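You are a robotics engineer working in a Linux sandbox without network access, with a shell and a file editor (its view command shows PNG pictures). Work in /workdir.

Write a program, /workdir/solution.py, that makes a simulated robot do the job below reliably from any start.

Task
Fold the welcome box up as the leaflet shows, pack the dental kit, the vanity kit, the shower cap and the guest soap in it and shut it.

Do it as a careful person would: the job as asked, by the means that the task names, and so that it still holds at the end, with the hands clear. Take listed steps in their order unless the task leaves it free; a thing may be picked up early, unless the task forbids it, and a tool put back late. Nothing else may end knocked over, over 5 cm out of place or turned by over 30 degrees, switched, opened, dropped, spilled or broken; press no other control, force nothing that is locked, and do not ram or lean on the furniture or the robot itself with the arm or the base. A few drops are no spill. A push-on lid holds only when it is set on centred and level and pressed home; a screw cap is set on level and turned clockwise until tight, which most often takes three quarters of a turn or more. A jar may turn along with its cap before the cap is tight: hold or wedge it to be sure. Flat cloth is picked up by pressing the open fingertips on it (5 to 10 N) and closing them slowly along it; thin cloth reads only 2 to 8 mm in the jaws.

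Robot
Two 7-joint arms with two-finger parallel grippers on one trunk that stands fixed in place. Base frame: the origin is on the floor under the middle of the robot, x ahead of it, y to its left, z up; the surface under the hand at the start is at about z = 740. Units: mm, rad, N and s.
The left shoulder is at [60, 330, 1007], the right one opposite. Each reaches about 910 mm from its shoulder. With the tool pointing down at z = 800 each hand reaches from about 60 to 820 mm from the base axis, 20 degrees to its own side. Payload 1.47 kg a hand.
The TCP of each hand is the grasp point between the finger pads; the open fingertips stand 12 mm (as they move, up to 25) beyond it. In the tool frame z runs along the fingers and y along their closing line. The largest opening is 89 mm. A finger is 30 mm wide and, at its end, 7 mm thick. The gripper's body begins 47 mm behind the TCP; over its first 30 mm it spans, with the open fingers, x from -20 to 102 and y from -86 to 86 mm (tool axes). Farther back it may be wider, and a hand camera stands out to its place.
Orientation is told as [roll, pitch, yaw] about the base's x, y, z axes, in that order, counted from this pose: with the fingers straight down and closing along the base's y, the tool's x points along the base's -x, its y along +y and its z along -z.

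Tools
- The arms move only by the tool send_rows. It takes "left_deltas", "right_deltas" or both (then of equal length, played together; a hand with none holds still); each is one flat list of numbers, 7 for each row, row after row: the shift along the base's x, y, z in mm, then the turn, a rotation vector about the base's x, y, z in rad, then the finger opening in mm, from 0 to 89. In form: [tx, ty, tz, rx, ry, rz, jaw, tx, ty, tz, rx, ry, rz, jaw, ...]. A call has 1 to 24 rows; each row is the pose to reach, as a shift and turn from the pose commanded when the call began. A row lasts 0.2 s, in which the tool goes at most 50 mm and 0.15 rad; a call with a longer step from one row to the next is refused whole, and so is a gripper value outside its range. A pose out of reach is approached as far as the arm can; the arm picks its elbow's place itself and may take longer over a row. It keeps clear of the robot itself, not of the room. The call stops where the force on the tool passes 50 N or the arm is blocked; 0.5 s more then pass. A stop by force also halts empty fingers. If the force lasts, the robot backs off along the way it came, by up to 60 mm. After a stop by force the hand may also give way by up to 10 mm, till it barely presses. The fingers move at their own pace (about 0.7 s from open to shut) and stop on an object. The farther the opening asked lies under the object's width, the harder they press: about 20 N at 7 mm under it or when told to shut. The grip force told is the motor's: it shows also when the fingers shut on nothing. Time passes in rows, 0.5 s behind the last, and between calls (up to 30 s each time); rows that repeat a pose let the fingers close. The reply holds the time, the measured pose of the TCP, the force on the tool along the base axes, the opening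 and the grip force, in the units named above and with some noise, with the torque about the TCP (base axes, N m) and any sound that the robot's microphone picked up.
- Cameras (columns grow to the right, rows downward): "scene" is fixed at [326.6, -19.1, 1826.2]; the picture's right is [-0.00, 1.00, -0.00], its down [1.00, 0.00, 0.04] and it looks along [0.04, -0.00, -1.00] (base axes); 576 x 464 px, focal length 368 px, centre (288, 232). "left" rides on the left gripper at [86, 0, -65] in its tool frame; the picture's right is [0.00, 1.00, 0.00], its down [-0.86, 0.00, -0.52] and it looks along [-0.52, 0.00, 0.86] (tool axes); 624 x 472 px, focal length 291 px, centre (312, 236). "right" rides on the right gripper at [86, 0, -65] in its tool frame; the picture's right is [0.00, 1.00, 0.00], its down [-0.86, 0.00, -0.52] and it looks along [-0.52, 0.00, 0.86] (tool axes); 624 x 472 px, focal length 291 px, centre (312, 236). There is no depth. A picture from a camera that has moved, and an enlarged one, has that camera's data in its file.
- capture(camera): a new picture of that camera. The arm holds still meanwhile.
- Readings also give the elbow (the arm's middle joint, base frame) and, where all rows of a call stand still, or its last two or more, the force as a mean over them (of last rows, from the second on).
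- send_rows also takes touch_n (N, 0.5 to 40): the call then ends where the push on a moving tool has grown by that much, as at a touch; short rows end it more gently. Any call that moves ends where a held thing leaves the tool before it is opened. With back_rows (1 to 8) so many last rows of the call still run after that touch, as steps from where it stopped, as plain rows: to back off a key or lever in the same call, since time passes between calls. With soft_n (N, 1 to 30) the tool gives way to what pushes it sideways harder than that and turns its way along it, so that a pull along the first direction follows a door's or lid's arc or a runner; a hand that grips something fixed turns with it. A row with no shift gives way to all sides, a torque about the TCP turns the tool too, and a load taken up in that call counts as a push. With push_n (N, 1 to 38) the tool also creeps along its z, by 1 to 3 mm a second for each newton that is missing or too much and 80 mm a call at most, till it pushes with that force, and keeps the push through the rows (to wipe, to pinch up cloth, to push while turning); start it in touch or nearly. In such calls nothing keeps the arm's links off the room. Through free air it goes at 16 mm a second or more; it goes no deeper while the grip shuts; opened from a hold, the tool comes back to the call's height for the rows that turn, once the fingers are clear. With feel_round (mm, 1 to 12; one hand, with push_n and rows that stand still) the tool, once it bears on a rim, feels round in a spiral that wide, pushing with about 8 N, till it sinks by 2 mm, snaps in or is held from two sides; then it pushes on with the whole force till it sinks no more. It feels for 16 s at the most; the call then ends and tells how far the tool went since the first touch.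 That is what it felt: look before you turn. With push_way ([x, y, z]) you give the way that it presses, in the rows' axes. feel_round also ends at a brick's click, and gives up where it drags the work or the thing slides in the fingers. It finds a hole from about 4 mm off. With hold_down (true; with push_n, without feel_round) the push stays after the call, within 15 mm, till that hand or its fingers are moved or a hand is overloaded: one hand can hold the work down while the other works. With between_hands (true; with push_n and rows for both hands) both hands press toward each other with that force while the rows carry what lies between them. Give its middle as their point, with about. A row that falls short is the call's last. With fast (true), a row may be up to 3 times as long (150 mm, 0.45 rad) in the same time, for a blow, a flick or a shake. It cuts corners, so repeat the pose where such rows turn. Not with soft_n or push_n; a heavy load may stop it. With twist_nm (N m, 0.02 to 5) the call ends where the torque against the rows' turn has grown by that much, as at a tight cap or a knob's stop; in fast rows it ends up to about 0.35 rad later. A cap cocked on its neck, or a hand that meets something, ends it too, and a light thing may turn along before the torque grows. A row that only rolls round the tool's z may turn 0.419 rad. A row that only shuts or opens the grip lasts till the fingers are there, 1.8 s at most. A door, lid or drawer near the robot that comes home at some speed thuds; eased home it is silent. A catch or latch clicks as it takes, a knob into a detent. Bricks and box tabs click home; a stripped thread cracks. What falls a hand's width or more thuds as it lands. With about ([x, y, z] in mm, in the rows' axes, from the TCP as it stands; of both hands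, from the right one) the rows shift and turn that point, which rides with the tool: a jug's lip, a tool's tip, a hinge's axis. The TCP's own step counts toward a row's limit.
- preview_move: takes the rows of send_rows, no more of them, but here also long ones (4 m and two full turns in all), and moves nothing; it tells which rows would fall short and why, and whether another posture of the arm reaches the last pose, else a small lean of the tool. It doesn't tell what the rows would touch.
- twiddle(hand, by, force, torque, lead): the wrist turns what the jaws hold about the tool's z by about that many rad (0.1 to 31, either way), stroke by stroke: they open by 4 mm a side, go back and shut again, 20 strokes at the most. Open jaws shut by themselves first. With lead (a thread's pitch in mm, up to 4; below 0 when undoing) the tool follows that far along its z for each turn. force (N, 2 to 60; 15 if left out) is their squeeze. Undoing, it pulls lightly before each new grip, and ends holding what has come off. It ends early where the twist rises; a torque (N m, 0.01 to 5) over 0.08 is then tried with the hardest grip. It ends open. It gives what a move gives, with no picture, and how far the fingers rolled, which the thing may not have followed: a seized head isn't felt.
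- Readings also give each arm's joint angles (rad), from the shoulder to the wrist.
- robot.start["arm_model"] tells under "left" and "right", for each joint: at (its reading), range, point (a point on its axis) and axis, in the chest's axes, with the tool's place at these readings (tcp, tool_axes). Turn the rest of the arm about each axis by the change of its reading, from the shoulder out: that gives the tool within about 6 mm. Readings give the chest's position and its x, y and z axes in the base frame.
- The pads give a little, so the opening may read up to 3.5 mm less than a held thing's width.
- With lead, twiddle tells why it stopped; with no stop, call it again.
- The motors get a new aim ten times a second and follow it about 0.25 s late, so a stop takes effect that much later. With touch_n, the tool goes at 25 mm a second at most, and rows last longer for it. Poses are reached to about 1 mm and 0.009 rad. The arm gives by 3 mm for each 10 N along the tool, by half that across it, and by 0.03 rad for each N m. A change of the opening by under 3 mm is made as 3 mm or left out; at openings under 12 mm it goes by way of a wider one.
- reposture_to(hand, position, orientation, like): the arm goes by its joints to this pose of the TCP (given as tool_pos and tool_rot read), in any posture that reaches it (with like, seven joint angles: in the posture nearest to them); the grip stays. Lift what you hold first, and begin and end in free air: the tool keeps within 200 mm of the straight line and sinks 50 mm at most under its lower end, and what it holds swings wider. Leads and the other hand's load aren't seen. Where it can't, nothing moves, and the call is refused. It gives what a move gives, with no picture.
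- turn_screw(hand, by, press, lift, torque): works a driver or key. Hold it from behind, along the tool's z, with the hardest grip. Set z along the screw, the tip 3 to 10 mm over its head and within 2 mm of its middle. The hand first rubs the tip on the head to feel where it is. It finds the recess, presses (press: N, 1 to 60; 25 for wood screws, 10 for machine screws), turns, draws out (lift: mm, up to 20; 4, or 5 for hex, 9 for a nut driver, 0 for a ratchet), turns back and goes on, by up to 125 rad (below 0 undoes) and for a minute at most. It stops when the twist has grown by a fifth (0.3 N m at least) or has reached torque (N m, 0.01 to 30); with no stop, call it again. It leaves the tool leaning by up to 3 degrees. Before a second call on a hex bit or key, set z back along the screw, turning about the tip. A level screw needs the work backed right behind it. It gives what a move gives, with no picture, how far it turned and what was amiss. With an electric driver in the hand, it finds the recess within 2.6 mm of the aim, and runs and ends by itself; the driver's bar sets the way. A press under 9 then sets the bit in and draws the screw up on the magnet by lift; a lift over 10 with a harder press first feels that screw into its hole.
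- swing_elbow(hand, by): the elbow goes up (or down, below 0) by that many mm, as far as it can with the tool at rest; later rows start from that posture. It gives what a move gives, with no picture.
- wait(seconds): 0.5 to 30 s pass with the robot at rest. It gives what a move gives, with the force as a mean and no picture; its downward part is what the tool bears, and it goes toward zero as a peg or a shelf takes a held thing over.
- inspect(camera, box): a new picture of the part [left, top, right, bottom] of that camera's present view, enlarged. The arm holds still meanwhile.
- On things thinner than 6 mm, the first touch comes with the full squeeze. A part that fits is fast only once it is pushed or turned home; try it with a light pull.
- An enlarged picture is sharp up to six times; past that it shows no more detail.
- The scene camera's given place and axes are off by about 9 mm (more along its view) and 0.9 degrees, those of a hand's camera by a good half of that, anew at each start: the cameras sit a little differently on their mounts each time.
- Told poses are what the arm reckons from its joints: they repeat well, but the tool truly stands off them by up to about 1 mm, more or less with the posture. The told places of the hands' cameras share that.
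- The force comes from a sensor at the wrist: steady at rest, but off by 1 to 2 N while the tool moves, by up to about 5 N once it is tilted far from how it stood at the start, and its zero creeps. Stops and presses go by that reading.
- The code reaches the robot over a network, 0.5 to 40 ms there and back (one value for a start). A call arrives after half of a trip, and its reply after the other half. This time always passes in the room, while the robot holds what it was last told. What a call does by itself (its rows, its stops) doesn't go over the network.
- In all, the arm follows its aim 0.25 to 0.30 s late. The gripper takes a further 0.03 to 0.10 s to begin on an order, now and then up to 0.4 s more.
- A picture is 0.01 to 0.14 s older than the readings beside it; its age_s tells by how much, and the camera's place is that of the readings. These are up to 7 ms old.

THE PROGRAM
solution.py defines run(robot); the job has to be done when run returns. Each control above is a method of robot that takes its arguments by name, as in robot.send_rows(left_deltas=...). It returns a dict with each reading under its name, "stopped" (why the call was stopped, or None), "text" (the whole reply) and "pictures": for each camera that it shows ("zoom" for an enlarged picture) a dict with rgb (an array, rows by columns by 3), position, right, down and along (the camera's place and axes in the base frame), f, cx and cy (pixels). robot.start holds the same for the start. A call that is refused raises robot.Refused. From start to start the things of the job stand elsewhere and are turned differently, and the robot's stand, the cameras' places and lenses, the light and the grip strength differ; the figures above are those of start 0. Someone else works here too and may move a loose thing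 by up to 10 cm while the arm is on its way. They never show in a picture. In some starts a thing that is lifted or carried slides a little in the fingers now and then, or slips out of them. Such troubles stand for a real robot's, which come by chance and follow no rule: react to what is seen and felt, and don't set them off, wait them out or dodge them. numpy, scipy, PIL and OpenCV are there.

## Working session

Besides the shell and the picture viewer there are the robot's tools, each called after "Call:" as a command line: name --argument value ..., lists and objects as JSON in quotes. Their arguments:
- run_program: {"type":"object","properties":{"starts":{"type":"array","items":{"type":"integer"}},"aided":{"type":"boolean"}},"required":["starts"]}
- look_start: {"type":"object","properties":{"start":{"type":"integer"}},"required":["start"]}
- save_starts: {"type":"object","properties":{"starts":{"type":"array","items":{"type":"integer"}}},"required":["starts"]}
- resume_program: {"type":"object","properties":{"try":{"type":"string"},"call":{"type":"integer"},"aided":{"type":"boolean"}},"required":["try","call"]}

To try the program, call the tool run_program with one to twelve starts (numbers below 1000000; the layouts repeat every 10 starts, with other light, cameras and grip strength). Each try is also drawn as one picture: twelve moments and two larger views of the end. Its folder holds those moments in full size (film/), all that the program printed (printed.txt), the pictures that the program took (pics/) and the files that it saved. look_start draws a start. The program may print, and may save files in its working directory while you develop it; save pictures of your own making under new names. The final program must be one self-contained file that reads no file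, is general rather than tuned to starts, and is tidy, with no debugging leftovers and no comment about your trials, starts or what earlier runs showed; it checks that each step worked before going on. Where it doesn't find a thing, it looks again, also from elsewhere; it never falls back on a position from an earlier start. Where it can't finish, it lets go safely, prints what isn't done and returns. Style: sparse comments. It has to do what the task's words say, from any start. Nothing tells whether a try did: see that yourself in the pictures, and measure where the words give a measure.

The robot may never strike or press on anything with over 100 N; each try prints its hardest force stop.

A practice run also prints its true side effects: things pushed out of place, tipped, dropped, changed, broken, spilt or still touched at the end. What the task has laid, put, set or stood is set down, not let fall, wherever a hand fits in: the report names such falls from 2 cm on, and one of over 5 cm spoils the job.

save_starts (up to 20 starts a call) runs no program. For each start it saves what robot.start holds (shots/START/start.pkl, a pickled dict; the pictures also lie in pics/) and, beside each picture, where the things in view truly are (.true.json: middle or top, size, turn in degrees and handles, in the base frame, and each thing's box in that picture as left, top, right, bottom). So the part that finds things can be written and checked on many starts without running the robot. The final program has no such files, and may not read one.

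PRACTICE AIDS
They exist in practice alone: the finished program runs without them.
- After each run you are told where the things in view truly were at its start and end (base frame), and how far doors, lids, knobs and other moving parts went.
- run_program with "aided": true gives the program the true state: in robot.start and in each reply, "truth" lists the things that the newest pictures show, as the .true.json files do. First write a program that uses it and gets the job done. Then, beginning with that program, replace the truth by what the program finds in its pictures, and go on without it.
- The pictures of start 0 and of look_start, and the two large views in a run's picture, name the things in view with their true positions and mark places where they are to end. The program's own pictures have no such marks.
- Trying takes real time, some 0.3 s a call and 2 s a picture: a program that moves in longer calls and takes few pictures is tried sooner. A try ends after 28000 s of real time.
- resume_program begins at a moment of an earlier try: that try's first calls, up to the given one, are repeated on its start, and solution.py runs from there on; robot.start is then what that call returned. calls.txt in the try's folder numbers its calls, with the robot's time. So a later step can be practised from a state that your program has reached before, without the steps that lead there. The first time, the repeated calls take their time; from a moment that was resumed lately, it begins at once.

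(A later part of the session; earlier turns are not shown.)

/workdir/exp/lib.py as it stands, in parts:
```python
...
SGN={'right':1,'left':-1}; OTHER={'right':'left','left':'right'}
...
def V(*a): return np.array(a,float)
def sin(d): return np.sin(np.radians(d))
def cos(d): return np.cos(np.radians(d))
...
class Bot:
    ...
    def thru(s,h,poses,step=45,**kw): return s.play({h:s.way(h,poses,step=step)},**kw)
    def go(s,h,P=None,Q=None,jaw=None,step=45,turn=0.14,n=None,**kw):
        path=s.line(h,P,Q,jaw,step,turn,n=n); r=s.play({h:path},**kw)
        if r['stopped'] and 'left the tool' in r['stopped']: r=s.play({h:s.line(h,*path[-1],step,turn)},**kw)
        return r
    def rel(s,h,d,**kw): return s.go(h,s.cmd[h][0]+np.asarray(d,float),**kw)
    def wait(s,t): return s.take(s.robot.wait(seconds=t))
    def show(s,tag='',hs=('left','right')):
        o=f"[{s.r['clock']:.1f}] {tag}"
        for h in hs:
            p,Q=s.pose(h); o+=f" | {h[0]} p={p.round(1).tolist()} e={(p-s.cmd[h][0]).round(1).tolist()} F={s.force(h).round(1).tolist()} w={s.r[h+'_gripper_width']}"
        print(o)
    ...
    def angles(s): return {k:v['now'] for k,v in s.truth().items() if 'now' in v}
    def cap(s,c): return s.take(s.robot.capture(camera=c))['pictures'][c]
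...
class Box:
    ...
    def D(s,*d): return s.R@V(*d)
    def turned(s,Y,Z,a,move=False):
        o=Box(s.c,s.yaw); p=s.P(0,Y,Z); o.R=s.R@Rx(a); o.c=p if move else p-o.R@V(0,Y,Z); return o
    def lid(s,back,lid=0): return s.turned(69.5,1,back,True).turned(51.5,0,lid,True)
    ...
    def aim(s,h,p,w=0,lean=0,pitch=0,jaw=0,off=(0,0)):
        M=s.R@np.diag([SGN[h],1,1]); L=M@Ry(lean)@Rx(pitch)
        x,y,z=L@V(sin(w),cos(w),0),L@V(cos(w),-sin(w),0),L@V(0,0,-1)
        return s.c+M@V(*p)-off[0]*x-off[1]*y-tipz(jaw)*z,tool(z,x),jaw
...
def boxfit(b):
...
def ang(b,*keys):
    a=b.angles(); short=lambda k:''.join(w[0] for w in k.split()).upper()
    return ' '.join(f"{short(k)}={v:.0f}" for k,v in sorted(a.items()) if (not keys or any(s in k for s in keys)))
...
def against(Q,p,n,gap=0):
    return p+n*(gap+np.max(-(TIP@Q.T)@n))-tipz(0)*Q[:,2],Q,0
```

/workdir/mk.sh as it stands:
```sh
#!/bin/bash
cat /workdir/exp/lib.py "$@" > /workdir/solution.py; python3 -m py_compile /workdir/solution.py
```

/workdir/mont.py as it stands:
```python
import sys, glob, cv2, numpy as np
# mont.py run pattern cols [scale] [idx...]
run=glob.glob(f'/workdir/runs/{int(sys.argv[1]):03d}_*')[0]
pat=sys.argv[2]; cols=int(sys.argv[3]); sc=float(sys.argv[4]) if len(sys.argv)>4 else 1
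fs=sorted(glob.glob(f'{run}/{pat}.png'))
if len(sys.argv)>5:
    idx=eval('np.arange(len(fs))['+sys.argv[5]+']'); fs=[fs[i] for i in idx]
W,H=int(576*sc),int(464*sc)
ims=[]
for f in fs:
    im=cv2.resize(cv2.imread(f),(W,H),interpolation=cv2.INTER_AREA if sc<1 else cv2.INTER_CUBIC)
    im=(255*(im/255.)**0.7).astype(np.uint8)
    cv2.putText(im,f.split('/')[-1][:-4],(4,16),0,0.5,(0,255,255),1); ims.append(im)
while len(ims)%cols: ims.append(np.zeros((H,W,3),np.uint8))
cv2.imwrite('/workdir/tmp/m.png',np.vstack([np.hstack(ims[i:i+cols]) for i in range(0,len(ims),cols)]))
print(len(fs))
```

Call:
resume_program --try "028_start1" --call 147 --aided true

```text
start 1: the program ran to its end; ended at 290 s after 47 calls; force stops 0; side effects: amenity lid is still touched; picture: runs/030_start1/film.png
truly, at the start (base frame, mm): welcome box middle [532.0, -36.0, 741.0], turned -99.0 degrees; dental kit middle [653.0, -293.0, 749.0], turned -50.0 degrees; welcome box inside top [533.0, -37.0, 742.0], turned -99.0 degrees; vanity kit middle [532.0, -319.0, 749.0], turned 63.0 degrees; shower cap middle [671.0, 208.0, 749.0], turned -153.0 degrees; guest soap middle [515.0, 182.0, 749.0], turned 1.0 degrees; welcome box right front ear middle [418.0, -142.0, 741.0], turned to -0.0 degrees (shut 90.0, open 0.0); welcome box right side middle [514.0, -157.0, 741.0], turned to 0.0 degrees (shut 90.0, open 0.0); welcome box right back ear middle [608.0, -171.0, 741.0], turned to 0.0 degrees (shut 90.0, open 0.0); welcome box left front ear middle [455.0, 99.0, 741.0], turned to -0.0 degrees (shut 90.0, open 0.0); welcome box front wall middle [438.0, -22.0, 741.0], turned to -0.0 degrees (shut 90.0, open 0.0); welcome box wall top middle [410.0, -18.0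, 741.0], turned to -0.0 degrees (shut 90.0, open 0.0); welcome box inner wall middle [382.0, -13.0, 741.0], turned to -0.0 degrees (shut 90.0, open 0.0); welcome box left side middle [551.0, 84.0, 741.0], turned to 0.0 degrees (shut 90.0, open 0.0); welcome box back wall middle [627.0, -51.0, 741.0], turned to -0.0 degrees (shut 90.0, open 0.0); welcome box right lid wing middle [704.0, -177.0, 741.0], turned to 0.0 degrees (shut 90.0, open 0.0)
truly, at the end (base frame, mm): welcome box middle [419.0, 11.0, 741.0], turned -98.0 degrees; dental kit middle [653.0, -293.0, 749.0], turned -50.0 degrees; vanity kit middle [532.0, -319.0, 749.0], turned 63.0 degrees; shower cap middle [692.0, 226.0, 749.0], turned -141.0 degrees; guest soap middle [517.0, 203.0, 749.0], turned 4.0 degrees; welcome box lid flap middle [423.0, 10.0, 900.0], turned to 71.6 degrees (shut 90.0, open 0.0); welcome box right lid wing middle [444.0, -86.0, 840.0], turned to 90.8 degrees (shut 90.0, open 0.0); welcome box lid middle [476.0, 3.0, 847.0], turned to 51.9 degrees (shut 90.0, open 0.0); welcome box left front ear middle [362.0, 87.0, 767.0], turned to 89.6 degrees (shut 90.0, open 0.0); welcome box left lid wing middle [470.0, 92.0, 840.0], turned to 103.2 degrees (shut 90.0, open 0.0); welcome box wall top middle [352.0, 20.0, 793.0], turned to 85.5 degrees (shut 90.0, open 0.0); welcome box left side middle [433.0, 106.0, 767.0], turned to 89.0 degrees (shut 90.0, open 0.0); welcome box inner wall middle [355.0, 20.0, 768.0], turned to 93.7 degrees (shut 90.0, open 0.0); welcome box front wall middle [350.0, 20.0, 767.0], turned to 89.5 degrees (shut 90.0, open 0.0); welcome box right back ear middle [477.0, -67.0, 767.0], turned to 88.2 degrees (shut 90.0, open 0.0); welcome box right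 side middle [406.0, -85.0, 767.0], turned to 89.0 degrees (shut 90.0, open 0.0)
truly, parts that move: welcome box right front ear turns from 90 (shut) to 0 (open) degrees: -0 at the start, -0 to 89.6 on the way, 89.6 at the end; welcome box right side turns from 90 (shut) to 0 (open) degrees: 0 at the start, 0 to 89.1 on the way, 89 at the end; welcome box right back ear turns from 90 (shut) to 0 (open) degrees: 0 at the start, 0 to 90.7 on the way, 88.2 at the end; welcome box left front ear turns from 90 (shut) to 0 (open) degrees: -0 at the start, -0 to 90 on the way, 89.6 at the end; welcome box front wall turns from 90 (shut) to 0 (open) degrees: -0 at the start, -0 to 89.9 on the way, 89.5 at the end; welcome box wall top turns from 90 (shut) to 0 (open) degrees: -0 at the start, -0 to 85.5 on the way, 85.5 at the end; welcome box inner wall turns from 90 (shut) to 0 (open) degrees: -0 at the start, -0 to 96.9 on the way, 93.7 at the end; welcome box left side turns from 90 (shut) to 0 (open) degrees: 0 at the start, 0 to 89.1 on the way, 89 at the end
] w=0.0
Box(494.2,-15.9,-90.6)
[269.1] 30 LLW=109 LS=89 L=28 LF=92 RLW=91 | l p=[427.5, 46.8, 792.0] e=[0.1, -0.6, -0.1] F=[-0.9, 0.2, 0.2] w=6.7 | r p=[522.7, -73.2, 906.9] e=[-0.3, 1.0, -0.0] F=[0.9, -0.9, 0.5] w=0.0
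Box(493.7,-16.0,-90.8)
[271.4] let go BW=90 LLW=103 LS=89 L=22 LF=92 RLW=91 RS=89 | l p=[354.9, 115.4, 882.2] e=[-0.1, -0.4, -0.4] F=[-0.1, -0.3, -0.2] w=24.5 | r p=[522.6, -73.3, 907.1] e=[-0.4, 0.9, 0.2] F=[-0.1, -0.8, 1.2] w=0.0
Box(474.9,-17.2,-89.5)
[273.3] 130 BW=90 LLW=103 LS=89 L=24 LF=92 RLW=91 RS=89 | l p=[354.8, 115.4, 882.1] e=[-0.2, -0.4, -0.5] F=[-0.1, -0.1, -0.1] w=24.5 | r p=[504.8, -66.4, 900.1] e=[0.0, 0.2, -0.1] F=[0.3, -0.4, 1.5] w=0.0
[274.3] 140 BW=90 LLW=103 LS=89 L=28 LF=92 RLW=91 RS=89 | l p=[354.9, 115.4, 882.1] e=[-0.1, -0.4, -0.5] F=[0.0, -0.1, 0.0] w=24.5 | r p=[488.4, -59.1, 891.1] e=[-0.4, -0.7, 0.5] F=[0.4, -0.4, 1.0] w=0.0
[275.4] 150 BW=90 LLW=103 LS=89 L=35 LF=92 RLW=91 RS=89 | l p=[354.9, 115.4, 882.1] e=[-0.1, -0.4, -0.5] F=[-0.1, 0.0, 0.0] w=24.5 | r p=[475.1, -50.9, 877.1] e=[-0.1, -1.0, -0.4] F=[0.3, -0.8, 1.3] w=0.0
[276.4] 158 BW=90 LLW=103 L=47 LF=92 RLW=91 RS=89 | l p=[354.9, 115.5, 882.2] e=[-0.1, -0.3, -0.4] F=[-0.1, -0.2, -0.1] w=24.5 | r p=[466.0, -47.3, 865.1] e=[-0.3, 0.2, 0.5] F=[0.6, 0.1, 1.2] w=0.0
[277.4] 164 BW=90 LLW=103 L=58 LF=92 RLW=91 RS=89 | l p=[354.9, 115.4, 882.1] e=[-0.1, -0.4, -0.5] F=[-0.2, -0.1, 0.0] w=24.5 | r p=[460.5, -45.5, 853.7] e=[-0.5, 0.0, 0.1] F=[0.3, 0.0, 1.2] w=0.0
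[278.5] 170 BW=90 LLW=103 L=69 LF=92 RLW=91 RS=89 | l p=[354.9, 115.5, 882.1] e=[-0.1, -0.3, -0.5] F=[-0.1, -0.1, -0.1] w=24.5 | r p=[456.7, -45.6, 841.9] e=[-0.7, -0.4, -0.1] F=[0.4, -0.4, 1.2] w=0.0
[279.5] 176 BW=86 LLW=103 L=75 LF=86 RLW=91 RS=89 | l p=[354.7, 115.4, 882.2] e=[-0.3, -0.4, -0.4] F=[-0.1, 0.0, 0.0] w=24.5 | r p=[459.7, -45.9, 839.0] e=[4.7, -0.7, 9.0] F=[0.9, -1.9, 14.3] w=0.0
[280.5] 180 BW=86 LLW=103 L=75 LF=85 RLW=91 RS=89 | l p=[354.5, 115.4, 882.3] e=[-0.5, -0.4, -0.3] F=[-0.1, 0.0, -0.1] w=24.5 | r p=[460.1, -45.6, 838.5] e=[5.9, -0.4, 16.6] F=[-3.2, -4.8, 27.9] w=0.0
Box(438.8,6.9,-92.3)
[285.3] 15 BW=90 LLW=103 L=74 LF=68 RLW=91 RS=89 | l p=[354.9, 115.4, 882.1] e=[-0.1, -0.4, -0.5] F=[-0.3, 0.0, 0.0] w=24.5 | r p=[454.3, -45.2, 836.8] e=[0.1, -0.0, -0.1] F=[0.1, -0.3, 0.1] w=0.0
[290.3] off LLW=103 LS=89 L=52 LF=72 RLW=91 RS=89 | l p=[354.9, 115.5, 882.1] e=[-0.1, -0.3, -0.5] F=[-0.1, 0.0, 0.0] w=24.5 | r p=[453.9, -45.4, 916.2] e=[-0.3, -0.2, -0.7] F=[-0.2, 0.0, 0.0] w=0.0
```

```bash
cd /workdir; head -10 runs/030_start1/printed.txt | cut -c1-250; python3 mont.py 30 'pics/*' 5 0.62; grep -n capture runs/030_start1/calls.txt | tail -24 | tr '\n' ' '
```

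```text
[245.8] lowered BW=38 LLW=172 LS=89 L=4 LF=92 RLW=91 RS=89 | l p=[664.5, 75.7, 829.2] e=[-0.0, 0.3, 0.2] F=[-0.2, -0.1, 1.0] w=7.2 | r p=[519.6, -299.3, 999.7] e=[-0.4, 0.7, -0.3] F=[-0.2, -0.1, 0.2] w=0.0
Box(498.4,-6.0,-89.1)
[251.1] free BW=38 LLW=104 LS=89 L=0 LF=92 RLW=91 | l p=[647.4, 163.5, 848.2] e=[0.6, 0.0, -0.1] F=[-0.5, 0.0, 0.3] w=60.0 | r p=[519.7, -299.0, 999.7] e=[-0.3, 1.0, -0.3] F=[-0.3, -0.1, 0.0] w=0.0
Box(494.8,-15.0,-90.1)
[258.8] held BW=37 LLW=104 LS=89 RS=89 | l p=[428.2, 47.7, 791.8] e=[0.8, 0.3, -0.3] F=[-0.4, -0.1, 0.1] w=6.7 | r p=[519.6, -299.2, 999.7] e=[-0.4, 0.8, -0.3] F=[-0.2, -0.1, 0.0] w=0.0
Box(495.4,-15.2,-90.3)
[266.0] under BW=37 LS=89 L=0 LF=92 RLW=91 | l p=[428.0, 47.5, 791.8] e=[0.6, 0.1, -0.3] F=[-0.2, -0.1, 0.3] w=6.7 | r p=[718.1, -94.6, 806.6] e=[-0.2, 0.1, -0.3] F=[0.0, -1.5, 1.0] w=0.0
[267.8] up LLW=104 LS=89 L=6 LF=92 RLW=91 | l p=[427.7, 47.3, 791.9] e=[0.3, -0.1, -0.2] F=[-0.5, 0.1, 0.0] w=6.7 | r p=[576.0, -94.6, 903.8] e=[-1.1, -0.2, -0.4] F=[-0.3, -1.1, 0.8] w=0.0
Box(494.2,-15.9,-90.6)
[269.1] 30 LLW=109 LS=89 L=28 LF=92 RLW=91 | l p=[427.5, 46.8, 792.0] e=[0.1, -0.6, -0.1] F=[-0.9, 0.2, 0.2] w=6.7 | r p=[522.7, -73.2, 906.9] e=[-0.3, 1.0, -0.0] F=[0.9, -0.9, 0.5] w=0.0
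22
145:145 241.1 s capture 146:146 241.1 s capture 147:147 241.2 s capture 148:148 241.2 s capture 151:151 245.8 s capture 155:155 251.2 s capture 156:156 251.2 s capture 160:160 258.8 s capture 163:163 266.0 s capture 165:165 267.9 s capture 167:167 269.1 s capture 170:170 271.5 s capture 171:171 271.5 s capture 173:173 273.3 s capture 175:175 274.4 s capture 177:177 275.4 s capture 179:179 276.4 s capture 181:181 277.5 s capture 183:183 278.5 s capture 185:185 279.5 s capture 187:187 280.6 s capture 190:190 285.3 s capture 193:193 290.3 s capture 194:194 290.4 s capture 
```

View /workdir/tmp/m.png

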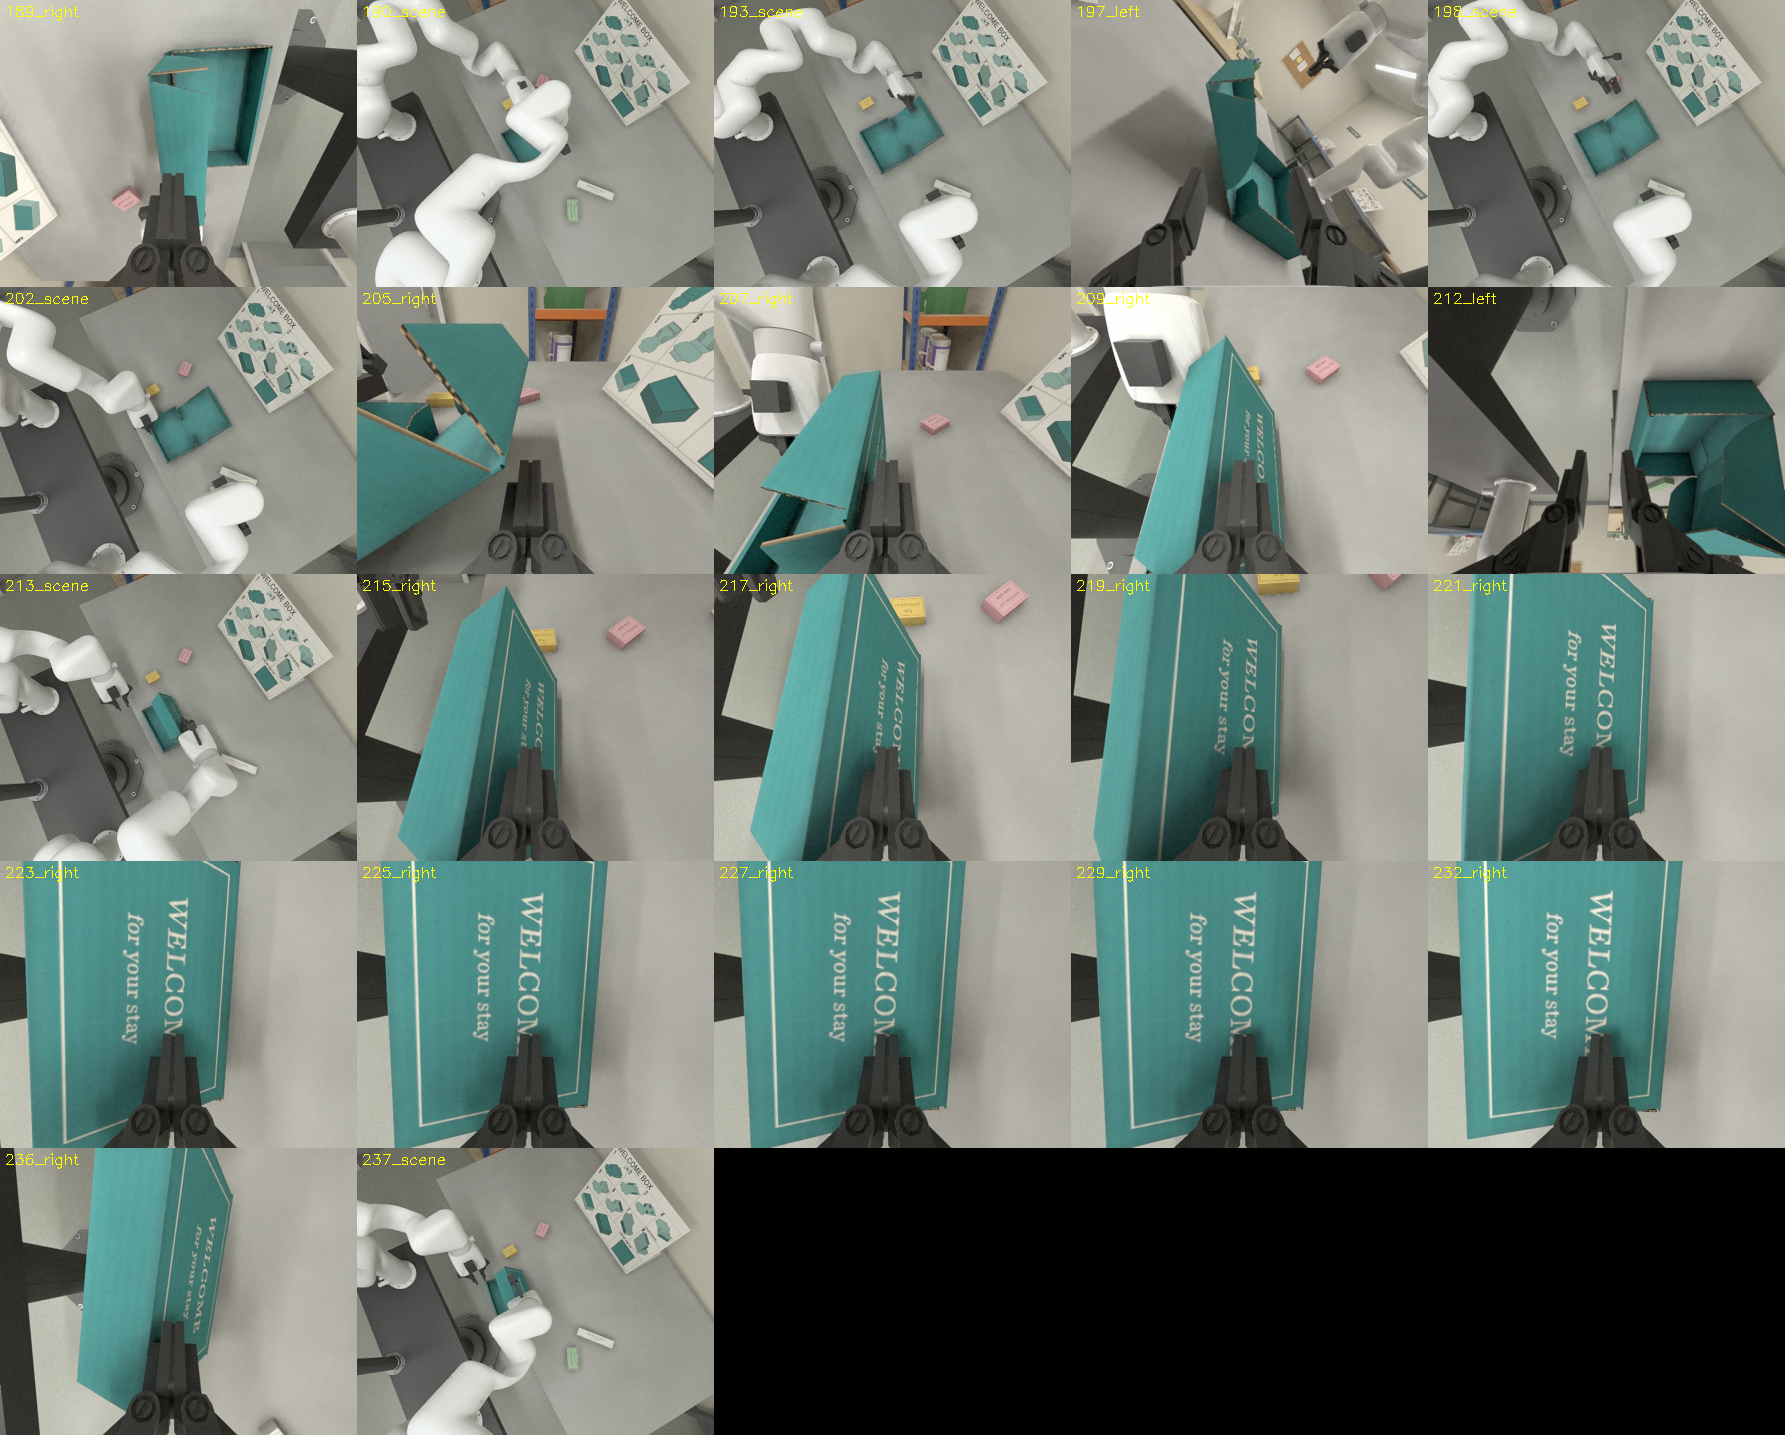

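```bash
cd /workdir; cat > exp/e11.py <<'E'
def lid_push(B,h,a,s=105,gap=0):
    L=B.lid(min(a,90),max(a-90,0)); lean=np.interp(a,[85,130,160],[90,55,30]); X=np.interp(a,[90,150],[55,25])
    return against(B.aim(h,(0,0,0),w=-90,lean=lean)[1],L.P(SGN[h]*X,s,-1),L.D(0,0,-1),gap)
def run(robot):
    b=Bot(robot); b.cap('scene'); l,r='left','right'
    def A(t=''):
        b.show(t+' '+ang(b,'lid','flap','back wall','side'))
    B=boxfit(b); print(B); b.jaw[r]=0
    F=lambda d,j:B.aim(l,(96,-25,45+d),pitch=50,jaw=j)
    b.thru(l,[(V(520,260,900),b.cmd[l][1],28),F(50,28),F(0,28)]); b.go(l,F(0,0)[0],jaw=0,n=3); b.cap('scene'); A('held'); print(boxfit(b))
    P,Q,_=lid_push(B,r,30,115)
    b.thru(r,[(P+B.D(110,0,60),Q,0),(P+B.D(90,0,0),Q,0),(P,Q,0)]); A('under')
    b.thru(r,[lid_push(B,r,a) for a in (40,50,60,70,80,90)]); b.cap(r); A('up'); print(boxfit(b))
    b.thru(r,[lid_push(B,r,a) for a in (100,110,120,128,135)]); b.cap(l); A('45'); print(boxfit(b))
    b.go(l,*F(0,20),n=2); b.thru(l,[B.aim(l,(96,-60,75),pitch=50,jaw=20),B.aim(l,(96,-130,90),pitch=50,jaw=20)]); b.cap(l); b.cap('scene'); A('let go'); print(boxfit(b))
    b.thru(r,[lid_push(B,r,a) for a in (142,150,157)]); b.cap(l); A('67'); print(boxfit(b))
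    T=lambda Y,Z=66:B.aim(l,(40,Y,Z),w=90,pitch=45,lean=10)
    b.thru(l,[T(-130,80),T(-85)]); b.cap(l); A('before')
    b.go(l,*T(-58),n=3); b.cap(l); A('tuck'); print(boxfit(b))
    b.thru(r,[lid_push(B,r,a) for a in (160,163,166)]); b.cap(l); A('76'); print(boxfit(b))
    b.thru(l,[T(-80),T(-150,80)]); b.cap(l); A('away')
    for a in (172,177,180):
        b.go(r,*lid_push(B,r,a),n=2); b.cap(l); A(f'{a}')
    print(boxfit(b))
    b.wait(3)
    b.rel(r,[0,0,15],n=3); b.cap(l); A('15')
    b.rel(r,[0,0,80],n=4); b.wait(3); b.cap(l); b.cap('scene'); A('off')
E
./mk.sh exp/prim.py exp/e11.py
```

```text
(no output)
```

Call:
resume_program --try "030_start1" --call 156 --aided true

```text
start 1: the program ran to its end; ended at 295 s after 37 calls; force stops 0; side effects: none; picture: runs/031_start1/film.png
truly, at the start (base frame, mm): welcome box middle [532.0, -36.0, 741.0], turned -99.0 degrees; dental kit middle [653.0, -293.0, 749.0], turned -50.0 degrees; welcome box inside top [533.0, -37.0, 742.0], turned -99.0 degrees; vanity kit middle [532.0, -319.0, 749.0], turned 63.0 degrees; shower cap middle [671.0, 208.0, 749.0], turned -153.0 degrees; guest soap middle [515.0, 182.0, 749.0], turned 1.0 degrees; welcome box right front ear middle [418.0, -142.0, 741.0], turned to -0.0 degrees (shut 90.0, open 0.0); welcome box right side middle [514.0, -157.0, 741.0], turned to 0.0 degrees (shut 90.0, open 0.0); welcome box right back ear middle [608.0, -171.0, 741.0], turned to 0.0 degrees (shut 90.0, open 0.0); welcome box left front ear middle [455.0, 99.0, 741.0], turned to -0.0 degrees (shut 90.0, open 0.0); welcome box front wall middle [438.0, -22.0, 741.0], turned to -0.0 degrees (shut 90.0, open 0.0); welcome box wall top middle [410.0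, -18.0, 741.0], turned to -0.0 degrees (shut 90.0, open 0.0); welcome box inner wall middle [382.0, -13.0, 741.0], turned to -0.0 degrees (shut 90.0, open 0.0); welcome box left side middle [551.0, 84.0, 741.0], turned to 0.0 degrees (shut 90.0, open 0.0); welcome box back wall middle [627.0, -51.0, 741.0], turned to -0.0 degrees (shut 90.0, open 0.0); welcome box right lid wing middle [704.0, -177.0, 741.0], turned to 0.0 degrees (shut 90.0, open 0.0)
truly, at the end (base frame, mm): dental kit middle [653.0, -293.0, 749.0], turned -50.0 degrees; vanity kit middle [532.0, -319.0, 749.0], turned 63.0 degrees; shower cap middle [692.0, 226.0, 749.0], turned -141.0 degrees; guest soap middle [517.0, 203.0, 749.0], turned 4.0 degrees
truly, parts that move: welcome box right front ear turns from 90 (shut) to 0 (open) degrees: -0 at the start, -0 to 89.6 on the way, 89.6 at the end; welcome box right side turns from 90 (shut) to 0 (open) degrees: 0 at the start, 0 to 88.9 on the way, 88.9 at the end; welcome box right back ear turns from 90 (shut) to 0 (open) degrees: 0 at the start, 0 to 89.3 on the way, 86.6 at the end; welcome box left front ear turns from 90 (shut) to 0 (open) degrees: -0 at the start, -0 to 89.6 on the way, 89.6 at the end; welcome box front wall turns from 90 (shut) to 0 (open) degrees: -0 at the start, -0 to 89.5 on the way, 89.5 at the end; welcome box wall top turns from 90 (shut) to 0 (open) degrees: -0 at the start, -0 to 83.2 on the way, 83.2 at the end; welcome box inner wall turns from 90 (shut) to 0 (open) degrees: -0 at the start, -0 to 96.1 on the way, 96 at the end; welcome box left side turns from 90 (shut) to 0 (open) degrees: 0 at the start, 0 to 89.9 on the way, 89.8 at the end
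.2] F=[-0.3, -0.2, -0.3] w=1.9 | r p=[718.5, -96.8, 807.9] e=[0.2, -2.1, 1.0] F=[-0.1, -1.1, 0.7] w=0.0
[268.1] up LLW=104 LS=90 L=6 LF=92 RLW=91 | l p=[451.3, 80.8, 800.9] e=[0.0, -0.3, 0.2] F=[-0.6, -0.3, -0.3] w=1.9 | r p=[577.2, -96.5, 899.8] e=[0.1, -2.1, 0.6] F=[0.7, -0.9, 0.9] w=0.0
Box(494.8,-15.0,-90.1)
[270.5] 45 LLW=103 LS=90 L=44 LF=92 RLW=91 | l p=[451.3, 80.9, 800.9] e=[0.0, -0.2, 0.2] F=[-0.9, 0.1, -0.3] w=1.9 | r p=[500.5, -67.5, 892.1] e=[0.5, -1.1, -0.1] F=[0.5, -0.8, 0.5] w=0.0
Box(494.8,-15.0,-90.1)
[273.1] let go BW=85 LLW=103 L=34 LF=92 RLW=91 RS=89 | l p=[345.7, 81.6, 846.7] e=[-0.0, 0.3, 0.6] F=[-0.2, -0.1, -0.2] w=19.9 | r p=[500.5, -67.5, 892.3] e=[0.5, -1.1, 0.1] F=[-0.2, -0.6, 1.4] w=0.0
Box(465.0,-12.9,-96.6)
[274.4] 67 BW=47 LLW=103 LS=90 L=19 LF=92 | l p=[346.0, 81.4, 846.4] e=[0.3, 0.1, 0.3] F=[-0.2, -0.3, -0.1] w=19.9 | r p=[472.3, -54.2, 864.4] e=[0.4, -1.2, 0.1] F=[-0.2, -0.2, 0.2] w=0.0
Box(336.1,67.2,-142.0)
NOTE heard thud
TEXT heard: thud
[278.1] before  | l p=[392.6, 27.5, 822.5] e=[-0.0, -0.7, -0.5] F=[-0.6, -0.5, -0.2] w=0.0 | r p=[472.1, -54.1, 864.4] e=[0.2, -1.1, 0.1] F=[0.0, -0.3, 0.1] w=0.0
[279.3] tuck  | l p=[420.6, 28.5, 822.4] e=[1.0, 0.3, -0.6] F=[0.1, 0.1, -0.2] w=0.0 | r p=[472.3, -54.1, 864.4] e=[0.4, -1.1, 0.1] F=[0.2, -0.1, 0.0] w=0.0
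Box(914.0,292.0,-15.0)
[280.5] 76  | l p=[420.1, 28.4, 822.5] e=[0.5, 0.2, -0.5] F=[-0.3, -0.1, -0.2] w=0.0 | r p=[464.8, -53.6, 848.3] e=[0.1, -1.5, -0.4] F=[0.0, -0.2, -0.1] w=0.0
Box(914.0,292.0,-15.0)
[281.9] away  | l p=[327.6, 28.6, 836.9] e=[-0.0, 0.3, -0.1] F=[-0.2, -0.2, -0.2] w=0.0 | r p=[465.0, -53.6, 848.6] e=[0.3, -1.5, -0.1] F=[-0.2, -0.2, 0.0] w=0.0
[283.1] 172  | l p=[327.8, 28.3, 836.9] e=[0.2, -0.0, -0.1] F=[-0.2, -0.3, -0.2] w=0.0 | r p=[461.6, -53.0, 837.5] e=[0.1, -0.9, -0.0] F=[0.0, -0.2, 0.4] w=0.0
[284.1] 177  | l p=[327.8, 28.3, 836.9] e=[0.2, -0.0, -0.1] F=[-0.2, -0.3, -0.3] w=0.0 | r p=[460.2, -53.6, 828.5] e=[0.4, -1.5, 0.6] F=[0.1, -0.1, 0.0] w=0.0
[285.2] 180  | l p=[327.8, 28.3, 836.9] e=[0.2, -0.0, -0.1] F=[-0.2, -0.3, -0.3] w=0.0 | r p=[459.5, -53.2, 821.6] e=[0.3, -1.1, -0.5] F=[0.0, -0.3, 0.1] w=0.0
Box(914.0,292.0,-15.0)
[289.9] 15  | l p=[327.8, 28.3, 836.9] e=[0.2, -0.0, -0.1] F=[-0.2, -0.3, -0.2] w=0.0 | r p=[459.4, -52.9, 837.5] e=[0.2, -0.8, 0.4] F=[-0.2, -0.1, 0.0] w=0.0
[295.1] off  | l p=[327.8, 28.3, 836.9] e=[0.2, -0.0, -0.1] F=[-0.1, -0.2, -0.1] w=0.0 | r p=[459.7, -53.3, 917.3] e=[0.5, -1.2, 0.2] F=[-0.1, -0.3, 0.1] w=0.0
```

```bash
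cd /workdir
cat > exp/e12.py <<'E'
def vee(B,h,a,flap=92,jaw=None,X=52):
    L=B.lid(min(a,90),max(a-90,0)); d=V(28+22*cos(flap)+sin(flap),1+22*sin(flap)-cos(flap))
    jaw=jaw or np.linalg.norm(d)
    return L.turned(104,-1,-np.degrees(np.arctan2(*d)),True).aim(h,(X,15,jaw/2),lean=90,jaw=jaw)
def run(robot):
    b=Bot(robot); b.cap('scene'); l,r='left','right'
    def A(t=''):
        b.show(t+' '+ang(b,'lid','flap','back wall'))
    B=boxfit(b); print(B); b.jaw[r]=0
    F=lambda d,j:B.aim(l,(52+d*sin(25),-67.5-(j>0)*8,30+d*cos(25)),w=90,lean=25,jaw=j)
    b.thru(l,[(V(480,260,930),b.cmd[l][1],32),F(70,32),F(0,32)]); b.go(l,F(0,0)[0],jaw=0,n=3); b.cap('scene'); A('held'); print(boxfit(b))
    P,Q,j=vee(B,r,28,jaw=70)
    b.thru(r,[(P+B.D(110,0,60),Q,j),(P+B.D(90,0,0),Q,j),(P,Q,j)]); b.cap(r); A('under')
    b.thru(r,[vee(B,r,a,jaw=j) for a,j in ((40,70),(50,70),(60,65),(70,60),(80,55),(90,50))]); b.cap(r); A('up'); print(boxfit(b))
    b.thru(r,[vee(B,r,a,f) for a,f in ((98,80),(106,95),(112,105),(117,110))]); b.cap(r); A('27'); print(boxfit(b))
    b.go(l,*F(0,25),n=2); b.go(l,*F(45,25)); b.go(l,*B.aim(l,(130,-140,120),w=90,lean=25,jaw=25)); b.cap(r); b.cap('scene'); A('let go'); print(boxfit(b))
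    for a in (127,137,147,155,160,164):
        b.go(r,*vee(B,r,a,112),n=2); b.cap(r); A(f'{a}'); print(boxfit(b))
    T=lambda Z,Y=-15:B.aim(l,(25,Y,Z),w=90,lean=10)
    b.thru(l,[T(130),T(53.5+85*sin(16)+2)]); b.cap(l); A('on lid')
    b.go(r,*vee(B,r,164,80),n=2); b.go(r,*vee(B,r,164,80,X=150)); b.cap(r); A('r off'); print(boxfit(b))
    for Z in (68,60,55,52):
        b.go(l,*T(Z,-25),n=2); b.cap(r); A(f'{Z}')
    b.wait(3)
    b.rel(l,[0,0,15],n=3); b.cap(r); A('15')
    b.rel(l,[0,0,80],n=4); b.wait(3); b.cap(r); b.cap('scene'); A('off')
E
./mk.sh exp/prim.py exp/e12.py
```

```text
(no output)
```

Call:
resume_program --try "030_start1" --call 156 --aided true

```text
start 1: the program ran to its end; ended at 300 s after 48 calls; force stops 0; side effects: none; picture: runs/032_start1/film.png
truly, at the start (base frame, mm): welcome box middle [532.0, -36.0, 741.0], turned -99.0 degrees; dental kit middle [653.0, -293.0, 749.0], turned -50.0 degrees; welcome box inside top [533.0, -37.0, 742.0], turned -99.0 degrees; vanity kit middle [532.0, -319.0, 749.0], turned 63.0 degrees; shower cap middle [671.0, 208.0, 749.0], turned -153.0 degrees; guest soap middle [515.0, 182.0, 749.0], turned 1.0 degrees; welcome box right front ear middle [418.0, -142.0, 741.0], turned to -0.0 degrees (shut 90.0, open 0.0); welcome box right side middle [514.0, -157.0, 741.0], turned to 0.0 degrees (shut 90.0, open 0.0); welcome box right back ear middle [608.0, -171.0, 741.0], turned to 0.0 degrees (shut 90.0, open 0.0); welcome box left front ear middle [455.0, 99.0, 741.0], turned to -0.0 degrees (shut 90.0, open 0.0); welcome box front wall middle [438.0, -22.0, 741.0], turned to -0.0 degrees (shut 90.0, open 0.0); welcome box wall top middle [410.0, -18.0, 741.0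], turned to -0.0 degrees (shut 90.0, open 0.0); welcome box inner wall middle [382.0, -13.0, 741.0], turned to -0.0 degrees (shut 90.0, open 0.0); welcome box left side middle [551.0, 84.0, 741.0], turned to 0.0 degrees (shut 90.0, open 0.0); welcome box back wall middle [627.0, -51.0, 741.0], turned to -0.0 degrees (shut 90.0, open 0.0); welcome box right lid wing middle [704.0, -177.0, 741.0], turned to 0.0 degrees (shut 90.0, open 0.0)
truly, at the end (base frame, mm): welcome box middle [492.0, -12.0, 741.0], turned -86.0 degrees; dental kit middle [653.0, -293.0, 749.0], turned -50.0 degrees; welcome box inside top [493.0, -12.0, 742.0], turned -86.0 degrees; vanity kit middle [532.0, -319.0, 749.0], turned 63.0 degrees; shower cap middle [692.0, 226.0, 749.0], turned -141.0 degrees; welcome box lid flap middle [453.0, -15.0, 860.0], turned to 91.8 degrees (shut 90.0, open 0.0); welcome box lid middle [517.0, -11.0, 835.0], turned to 57.0 degrees (shut 90.0, open 0.0); welcome box right lid wing middle [508.0, -104.0, 822.0], turned to 90.9 degrees (shut 90.0, open 0.0); welcome box left lid wing middle [496.0, 76.0, 822.0], turned to 103.3 degrees (shut 90.0, open 0.0); welcome box right side middle [498.0, -108.0, 767.0], turned to 89.3 degrees (shut 90.0, open 0.0); welcome box right front ear middle [429.0, -84.0, 767.0], turned to 89.6 degrees (shut 90.0, open 0.0); welcome box wall top middle [425.0, -17.0, 793.0], turned to 83.7 degrees (shut 90.0, open 0.0); welcome box inner wall middle [427.0, -17.0, 768.0], turned to 95.5 degrees (shut 90.0, open 0.0); welcome box front wall middle [422.0, -17.0, 767.0], turned to 89.5 degrees (shut 90.0, open 0.0); welcome box left front ear middle [420.0, 50.0, 767.0], turned to 89.6 degrees (shut 90.0, open 0.0); welcome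 box left side middle [486.0, 84.0, 767.0], turned to 89.3 degrees (shut 90.0, open 0.0)
truly, parts that move: welcome box right front ear turns from 90 (shut) to 0 (open) degrees: -0 at the start, -0 to 89.6 on the way, 89.6 at the end; welcome box right side turns from 90 (shut) to 0 (open) degrees: 0 at the start, 0 to 89.3 on the way, 89.3 at the end; welcome box right back ear turns from 90 (shut) to 0 (open) degrees: 0 at the start, 0 to 90 on the way, 90 at the end; welcome box left front ear turns from 90 (shut) to 0 (open) degrees: -0 at the start, -0 to 89.6 on the way, 89.6 at the end; welcome box front wall turns from 90 (shut) to 0 (open) degrees: -0 at the start, -0 to 90 on the way, 89.5 at the end; welcome box wall top turns from 90 (shut) to 0 (open) degrees: -0 at the start, -0 to 83.7 on the way, 83.7 at the end; welcome box inner wall turns from 90 (shut) to 0 (open) degrees: -0 at the start, -0 to 97 on the way, 95.5 at the end; welcome box left side turns from 90 (shut) to 0 (open) degrees: 0 at the start, 0 to 89.4 on the way, 89.3 at the end
, 0.0, 0.0] w=24.5 | r p=[473.3, -92.9, 878.7] e=[0.4, -1.2, 0.5] F=[0.1, -1.2, 1.7] w=29.5
Box(492.0,-16.2,-90.5)
[276.9] 147 BW=90 LLW=103 L=56 LF=118 RLW=91 | l p=[355.2, 125.7, 883.3] e=[0.2, -0.1, 0.7] F=[-0.2, -0.1, -0.1] w=24.5 | r p=[459.6, -92.8, 861.4] e=[0.2, -1.1, 0.3] F=[-0.1, -1.1, 1.4] w=29.5
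Box(492.6,-16.2,-90.3)
[279.8] 155 BW=90 LLW=103 L=64 LF=113 RLW=91 | l p=[355.2, 125.7, 883.2] e=[0.2, -0.1, 0.6] F=[-0.2, -0.1, -0.1] w=24.5 | r p=[451.7, -92.3, 846.7] e=[0.9, -0.6, 0.9] F=[0.1, -1.1, 1.3] w=29.5
Box(495.6,-15.8,-90.3)
[280.8] 160 BW=90 LLW=103 L=70 LF=112 RLW=91 | l p=[355.2, 125.7, 883.2] e=[0.2, -0.1, 0.6] F=[-0.3, -0.1, -0.1] w=24.5 | r p=[446.8, -92.6, 836.6] e=[0.2, -1.0, 0.9] F=[0.1, -1.2, 1.2] w=29.3
Box(495.4,-15.8,-90.3)
[281.8] 164 BW=90 LLW=103 L=74 LF=111 RLW=91 | l p=[355.2, 125.7, 883.2] e=[0.2, -0.1, 0.6] F=[-0.3, -0.1, 0.0] w=24.5 | r p=[444.4, -92.4, 828.2] e=[0.5, -0.8, 0.8] F=[-0.6, -1.2, 1.0] w=29.3
Box(496.4,-15.2,-90.3)
[283.7] on lid BW=90 LLW=103 L=76 LF=102 RLW=91 | l p=[480.0, 14.1, 843.4] e=[0.2, -0.2, 0.5] F=[0.1, 0.0, 0.9] w=0.0 | r p=[444.5, -92.6, 828.1] e=[0.6, -1.0, 0.7] F=[-0.5, -1.1, 0.4] w=29.3
[285.9] r off BW=90 LLW=103 L=76 LF=99 RLW=91 | l p=[480.0, 14.1, 843.5] e=[0.2, -0.2, 0.6] F=[-0.1, 0.3, 0.4] w=0.0 | r p=[440.7, -190.1, 830.4] e=[0.0, -1.2, 0.3] F=[-0.1, -0.5, 0.6] w=40.1
Box(498.0,-14.0,-88.3)
[286.9] 68 BW=90 LLW=103 L=82 LF=96 RLW=91 | l p=[470.0, 14.4, 832.1] e=[0.2, 0.1, 0.1] F=[0.2, 0.2, 0.3] w=0.0 | r p=[441.4, -189.7, 830.4] e=[0.7, -0.8, 0.3] F=[-0.2, -0.9, 0.4] w=40.1
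[287.9] 60 BW=90 LLW=103 L=87 LF=93 RLW=91 | l p=[470.1, 14.0, 824.9] e=[0.3, -0.3, 0.9] F=[-0.2, 0.0, 0.6] w=0.0 | r p=[441.3, -189.7, 830.4] e=[0.6, -0.8, 0.3] F=[-0.1, -0.8, 0.4] w=40.1
[289.0] 55 BW=90 LLW=103 L=90 LF=91 | l p=[470.2, 14.2, 819.6] e=[0.4, -0.1, 0.6] F=[-0.2, -0.2, 0.9] w=0.0 | r p=[441.3, -189.7, 830.4] e=[0.6, -0.8, 0.3] F=[0.0, -0.7, 0.3] w=40.1
[290.0] 52 BW=90 LLW=103 L=92 LF=91 | l p=[470.3, 13.9, 816.4] e=[0.5, -0.4, 0.4] F=[0.1, -0.1, 1.0] w=0.0 | r p=[441.3, -189.7, 830.4] e=[0.6, -0.8, 0.3] F=[0.0, -0.8, 0.4] w=40.1
[294.8] 15 BW=87 LLW=103 L=86 LF=92 RLW=91 | l p=[470.0, 14.2, 831.2] e=[0.2, -0.1, 0.2] F=[-0.2, 0.2, 0.0] w=0.0 | r p=[441.3, -189.7, 830.4] e=[0.6, -0.8, 0.3] F=[-0.1, -0.7, 0.4] w=40.1
[299.8] off LLW=103 L=57 LF=92 RLW=91 | l p=[470.1, 13.8, 911.3] e=[0.3, -0.5, 0.3] F=[-0.3, 0.0, -0.1] w=0.0 | r p=[441.3, -189.7, 830.4] e=[0.6, -0.8, 0.3] F=[-0.1, -0.7, 0.3] w=40.1
```

```bash
cd /workdir
grep -n "23[01]\.[0-9] s" runs/028_start1/calls.txt; cat > exp/e13.py <<'E'
def wing(L,h,a,u=15,jaw=0,s=80): return L.aim(h,(92.5+u*cos(a),s,u*sin(a)),lean=90-a,jaw=jaw)
def flap_push(L,h,a,r=32,gap=0,X=0):
    s=132+r*cos(a)+(1+gap)*sin(a); n=r*sin(a)-(1+gap)*cos(a)
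    n-=np.interp(a,[0,29,80,100,151,180],[12,7,7,-7,-7,-12])
    return L.aim(h,(X,s,n),w=90,pitch=-90)
def vee(B,h,a,flap=92,jaw=None,X=52,r=30):
    L=B.lid(min(a,90),max(a-90,0)); d=V(28+r*cos(flap)+sin(flap),1+r*sin(flap)-cos(flap))
    jaw=jaw or np.linalg.norm(d)
    return L.turned(104,-1,-np.degrees(np.arctan2(*d)),True).aim(h,(X,15,jaw/2),lean=90,jaw=jaw)
def run(robot):
    b=Bot(robot); b.cap('scene'); l,r='left','right'
    def A(t=''):
        b.show(t+' '+ang(b,'lid','flap','back wall'))
    B=Box((497.6,-8),-89.8); L=B.lid(90); b.jaw[l]=b.jaw[r]=0
    b.go(r,*flap_push(L,r,70,gap=40,X=50)); b.go(r,V(520,-300,1000)); b.cap('scene'); A('flap')
    b.thru(l,[wing(B.lid(a),l,0,-34,0) for a in (80,70,60,50,42)])
    L=B.lid(42); O=lambda X,j:L.aim(l,(X,80,j/2-4),lean=90,jaw=j)
    b.thru(l,[O(58,j) for j in (15,25,35,45,60)]); b.go(l,*O(150,60)); b.cap('scene'); A('free')
    B=boxfit(b); print(B)
    F=lambda d,j:B.aim(l,(52+d*sin(25),-67.5-(j>0)*8,30+d*cos(25)),w=90,lean=25,jaw=j)
    b.thru(l,[(V(480,260,930),b.cmd[l][1],32),F(70,32),F(0,32)]); b.go(l,F(0,0)[0],jaw=0,n=3); b.cap('scene'); A('held'); print(boxfit(b))
    P,Q,j=vee(B,r,28,70,jaw=80)
    b.thru(r,[(P+B.D(110,0,60),Q,j),(P+B.D(90,0,0),Q,j),(P,Q,j)]); b.cap(r); A('under')
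    b.thru(r,[vee(B,r,a,70,jaw=j) for a,j in ((40,80),(50,80),(60,75),(70,70),(80,65),(90,60))]); b.cap(r); A('up'); print(boxfit(b))
    b.thru(r,[vee(B,r,a,f) for a,f in ((98,55),(106,65),(112,70),(117,75))]); b.cap(r); A('27'); print(boxfit(b))
    b.go(l,*F(0,25),n=2); b.go(l,*F(45,25)); b.go(l,*B.aim(l,(150,-120,120),w=90,lean=25,jaw=25)); b.cap(r); b.cap('scene'); A('let go'); print(boxfit(b))
    b.thru(r,[vee(B,r,a,75) for a in (127,137,145,152)]); b.cap(r); A('62'); print(boxfit(b))
    K=lambda X,Y,Z:B.aim(l,(X,Y+12,Z),w=90,pitch=-5)
    b.thru(l,[K(160,90,120),K(10,90,100),K(10,85,25),K(10,70.5,25)]); b.cap(r); A('stop'); print(boxfit(b))
    for a,f,rr in ((154,90,30),(156,106,30),(160,108,28),(164,108,22)):
        b.go(r,*vee(B,r,a,f,r=rr),n=2); b.cap(r); A(f'{a}'); print(boxfit(b))
    b.thru(r,[vee(B,r,165,80,r=20),vee(B,r,168,50,r=20),vee(B,r,172,30,r=20)]); b.cap(r); A('rolled')
    b.rel(r,[0,0,25],n=2); b.rel(r,B.D(100,0,0)); b.cap(r); A('r off')
    T=lambda Z,Y=-30:B.aim(l,(10,Y,Z),w=90,lean=10)
    b.thru(l,[K(10,85,25),K(10,85,110),T(110),T(75)]); b.cap(r); A('on lid')
    for Z in (60,55,51):
        b.go(l,*T(Z),n=2); b.cap(r); A(f'{Z}')
    b.wait(5)
    b.rel(l,[0,0,15],n=5); b.cap(r); A('15')
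    b.rel(l,[0,0,80],n=4); b.wait(3); b.cap(r); b.cap('scene'); A('off'); print(b.angles())
    b.wait(20); b.cap('scene'); print(b.angles())
E
./mk.sh exp/prim.py exp/e13.py
```

```text
139:139 231.7 s send_rows
140:140 231.7 s capture
```

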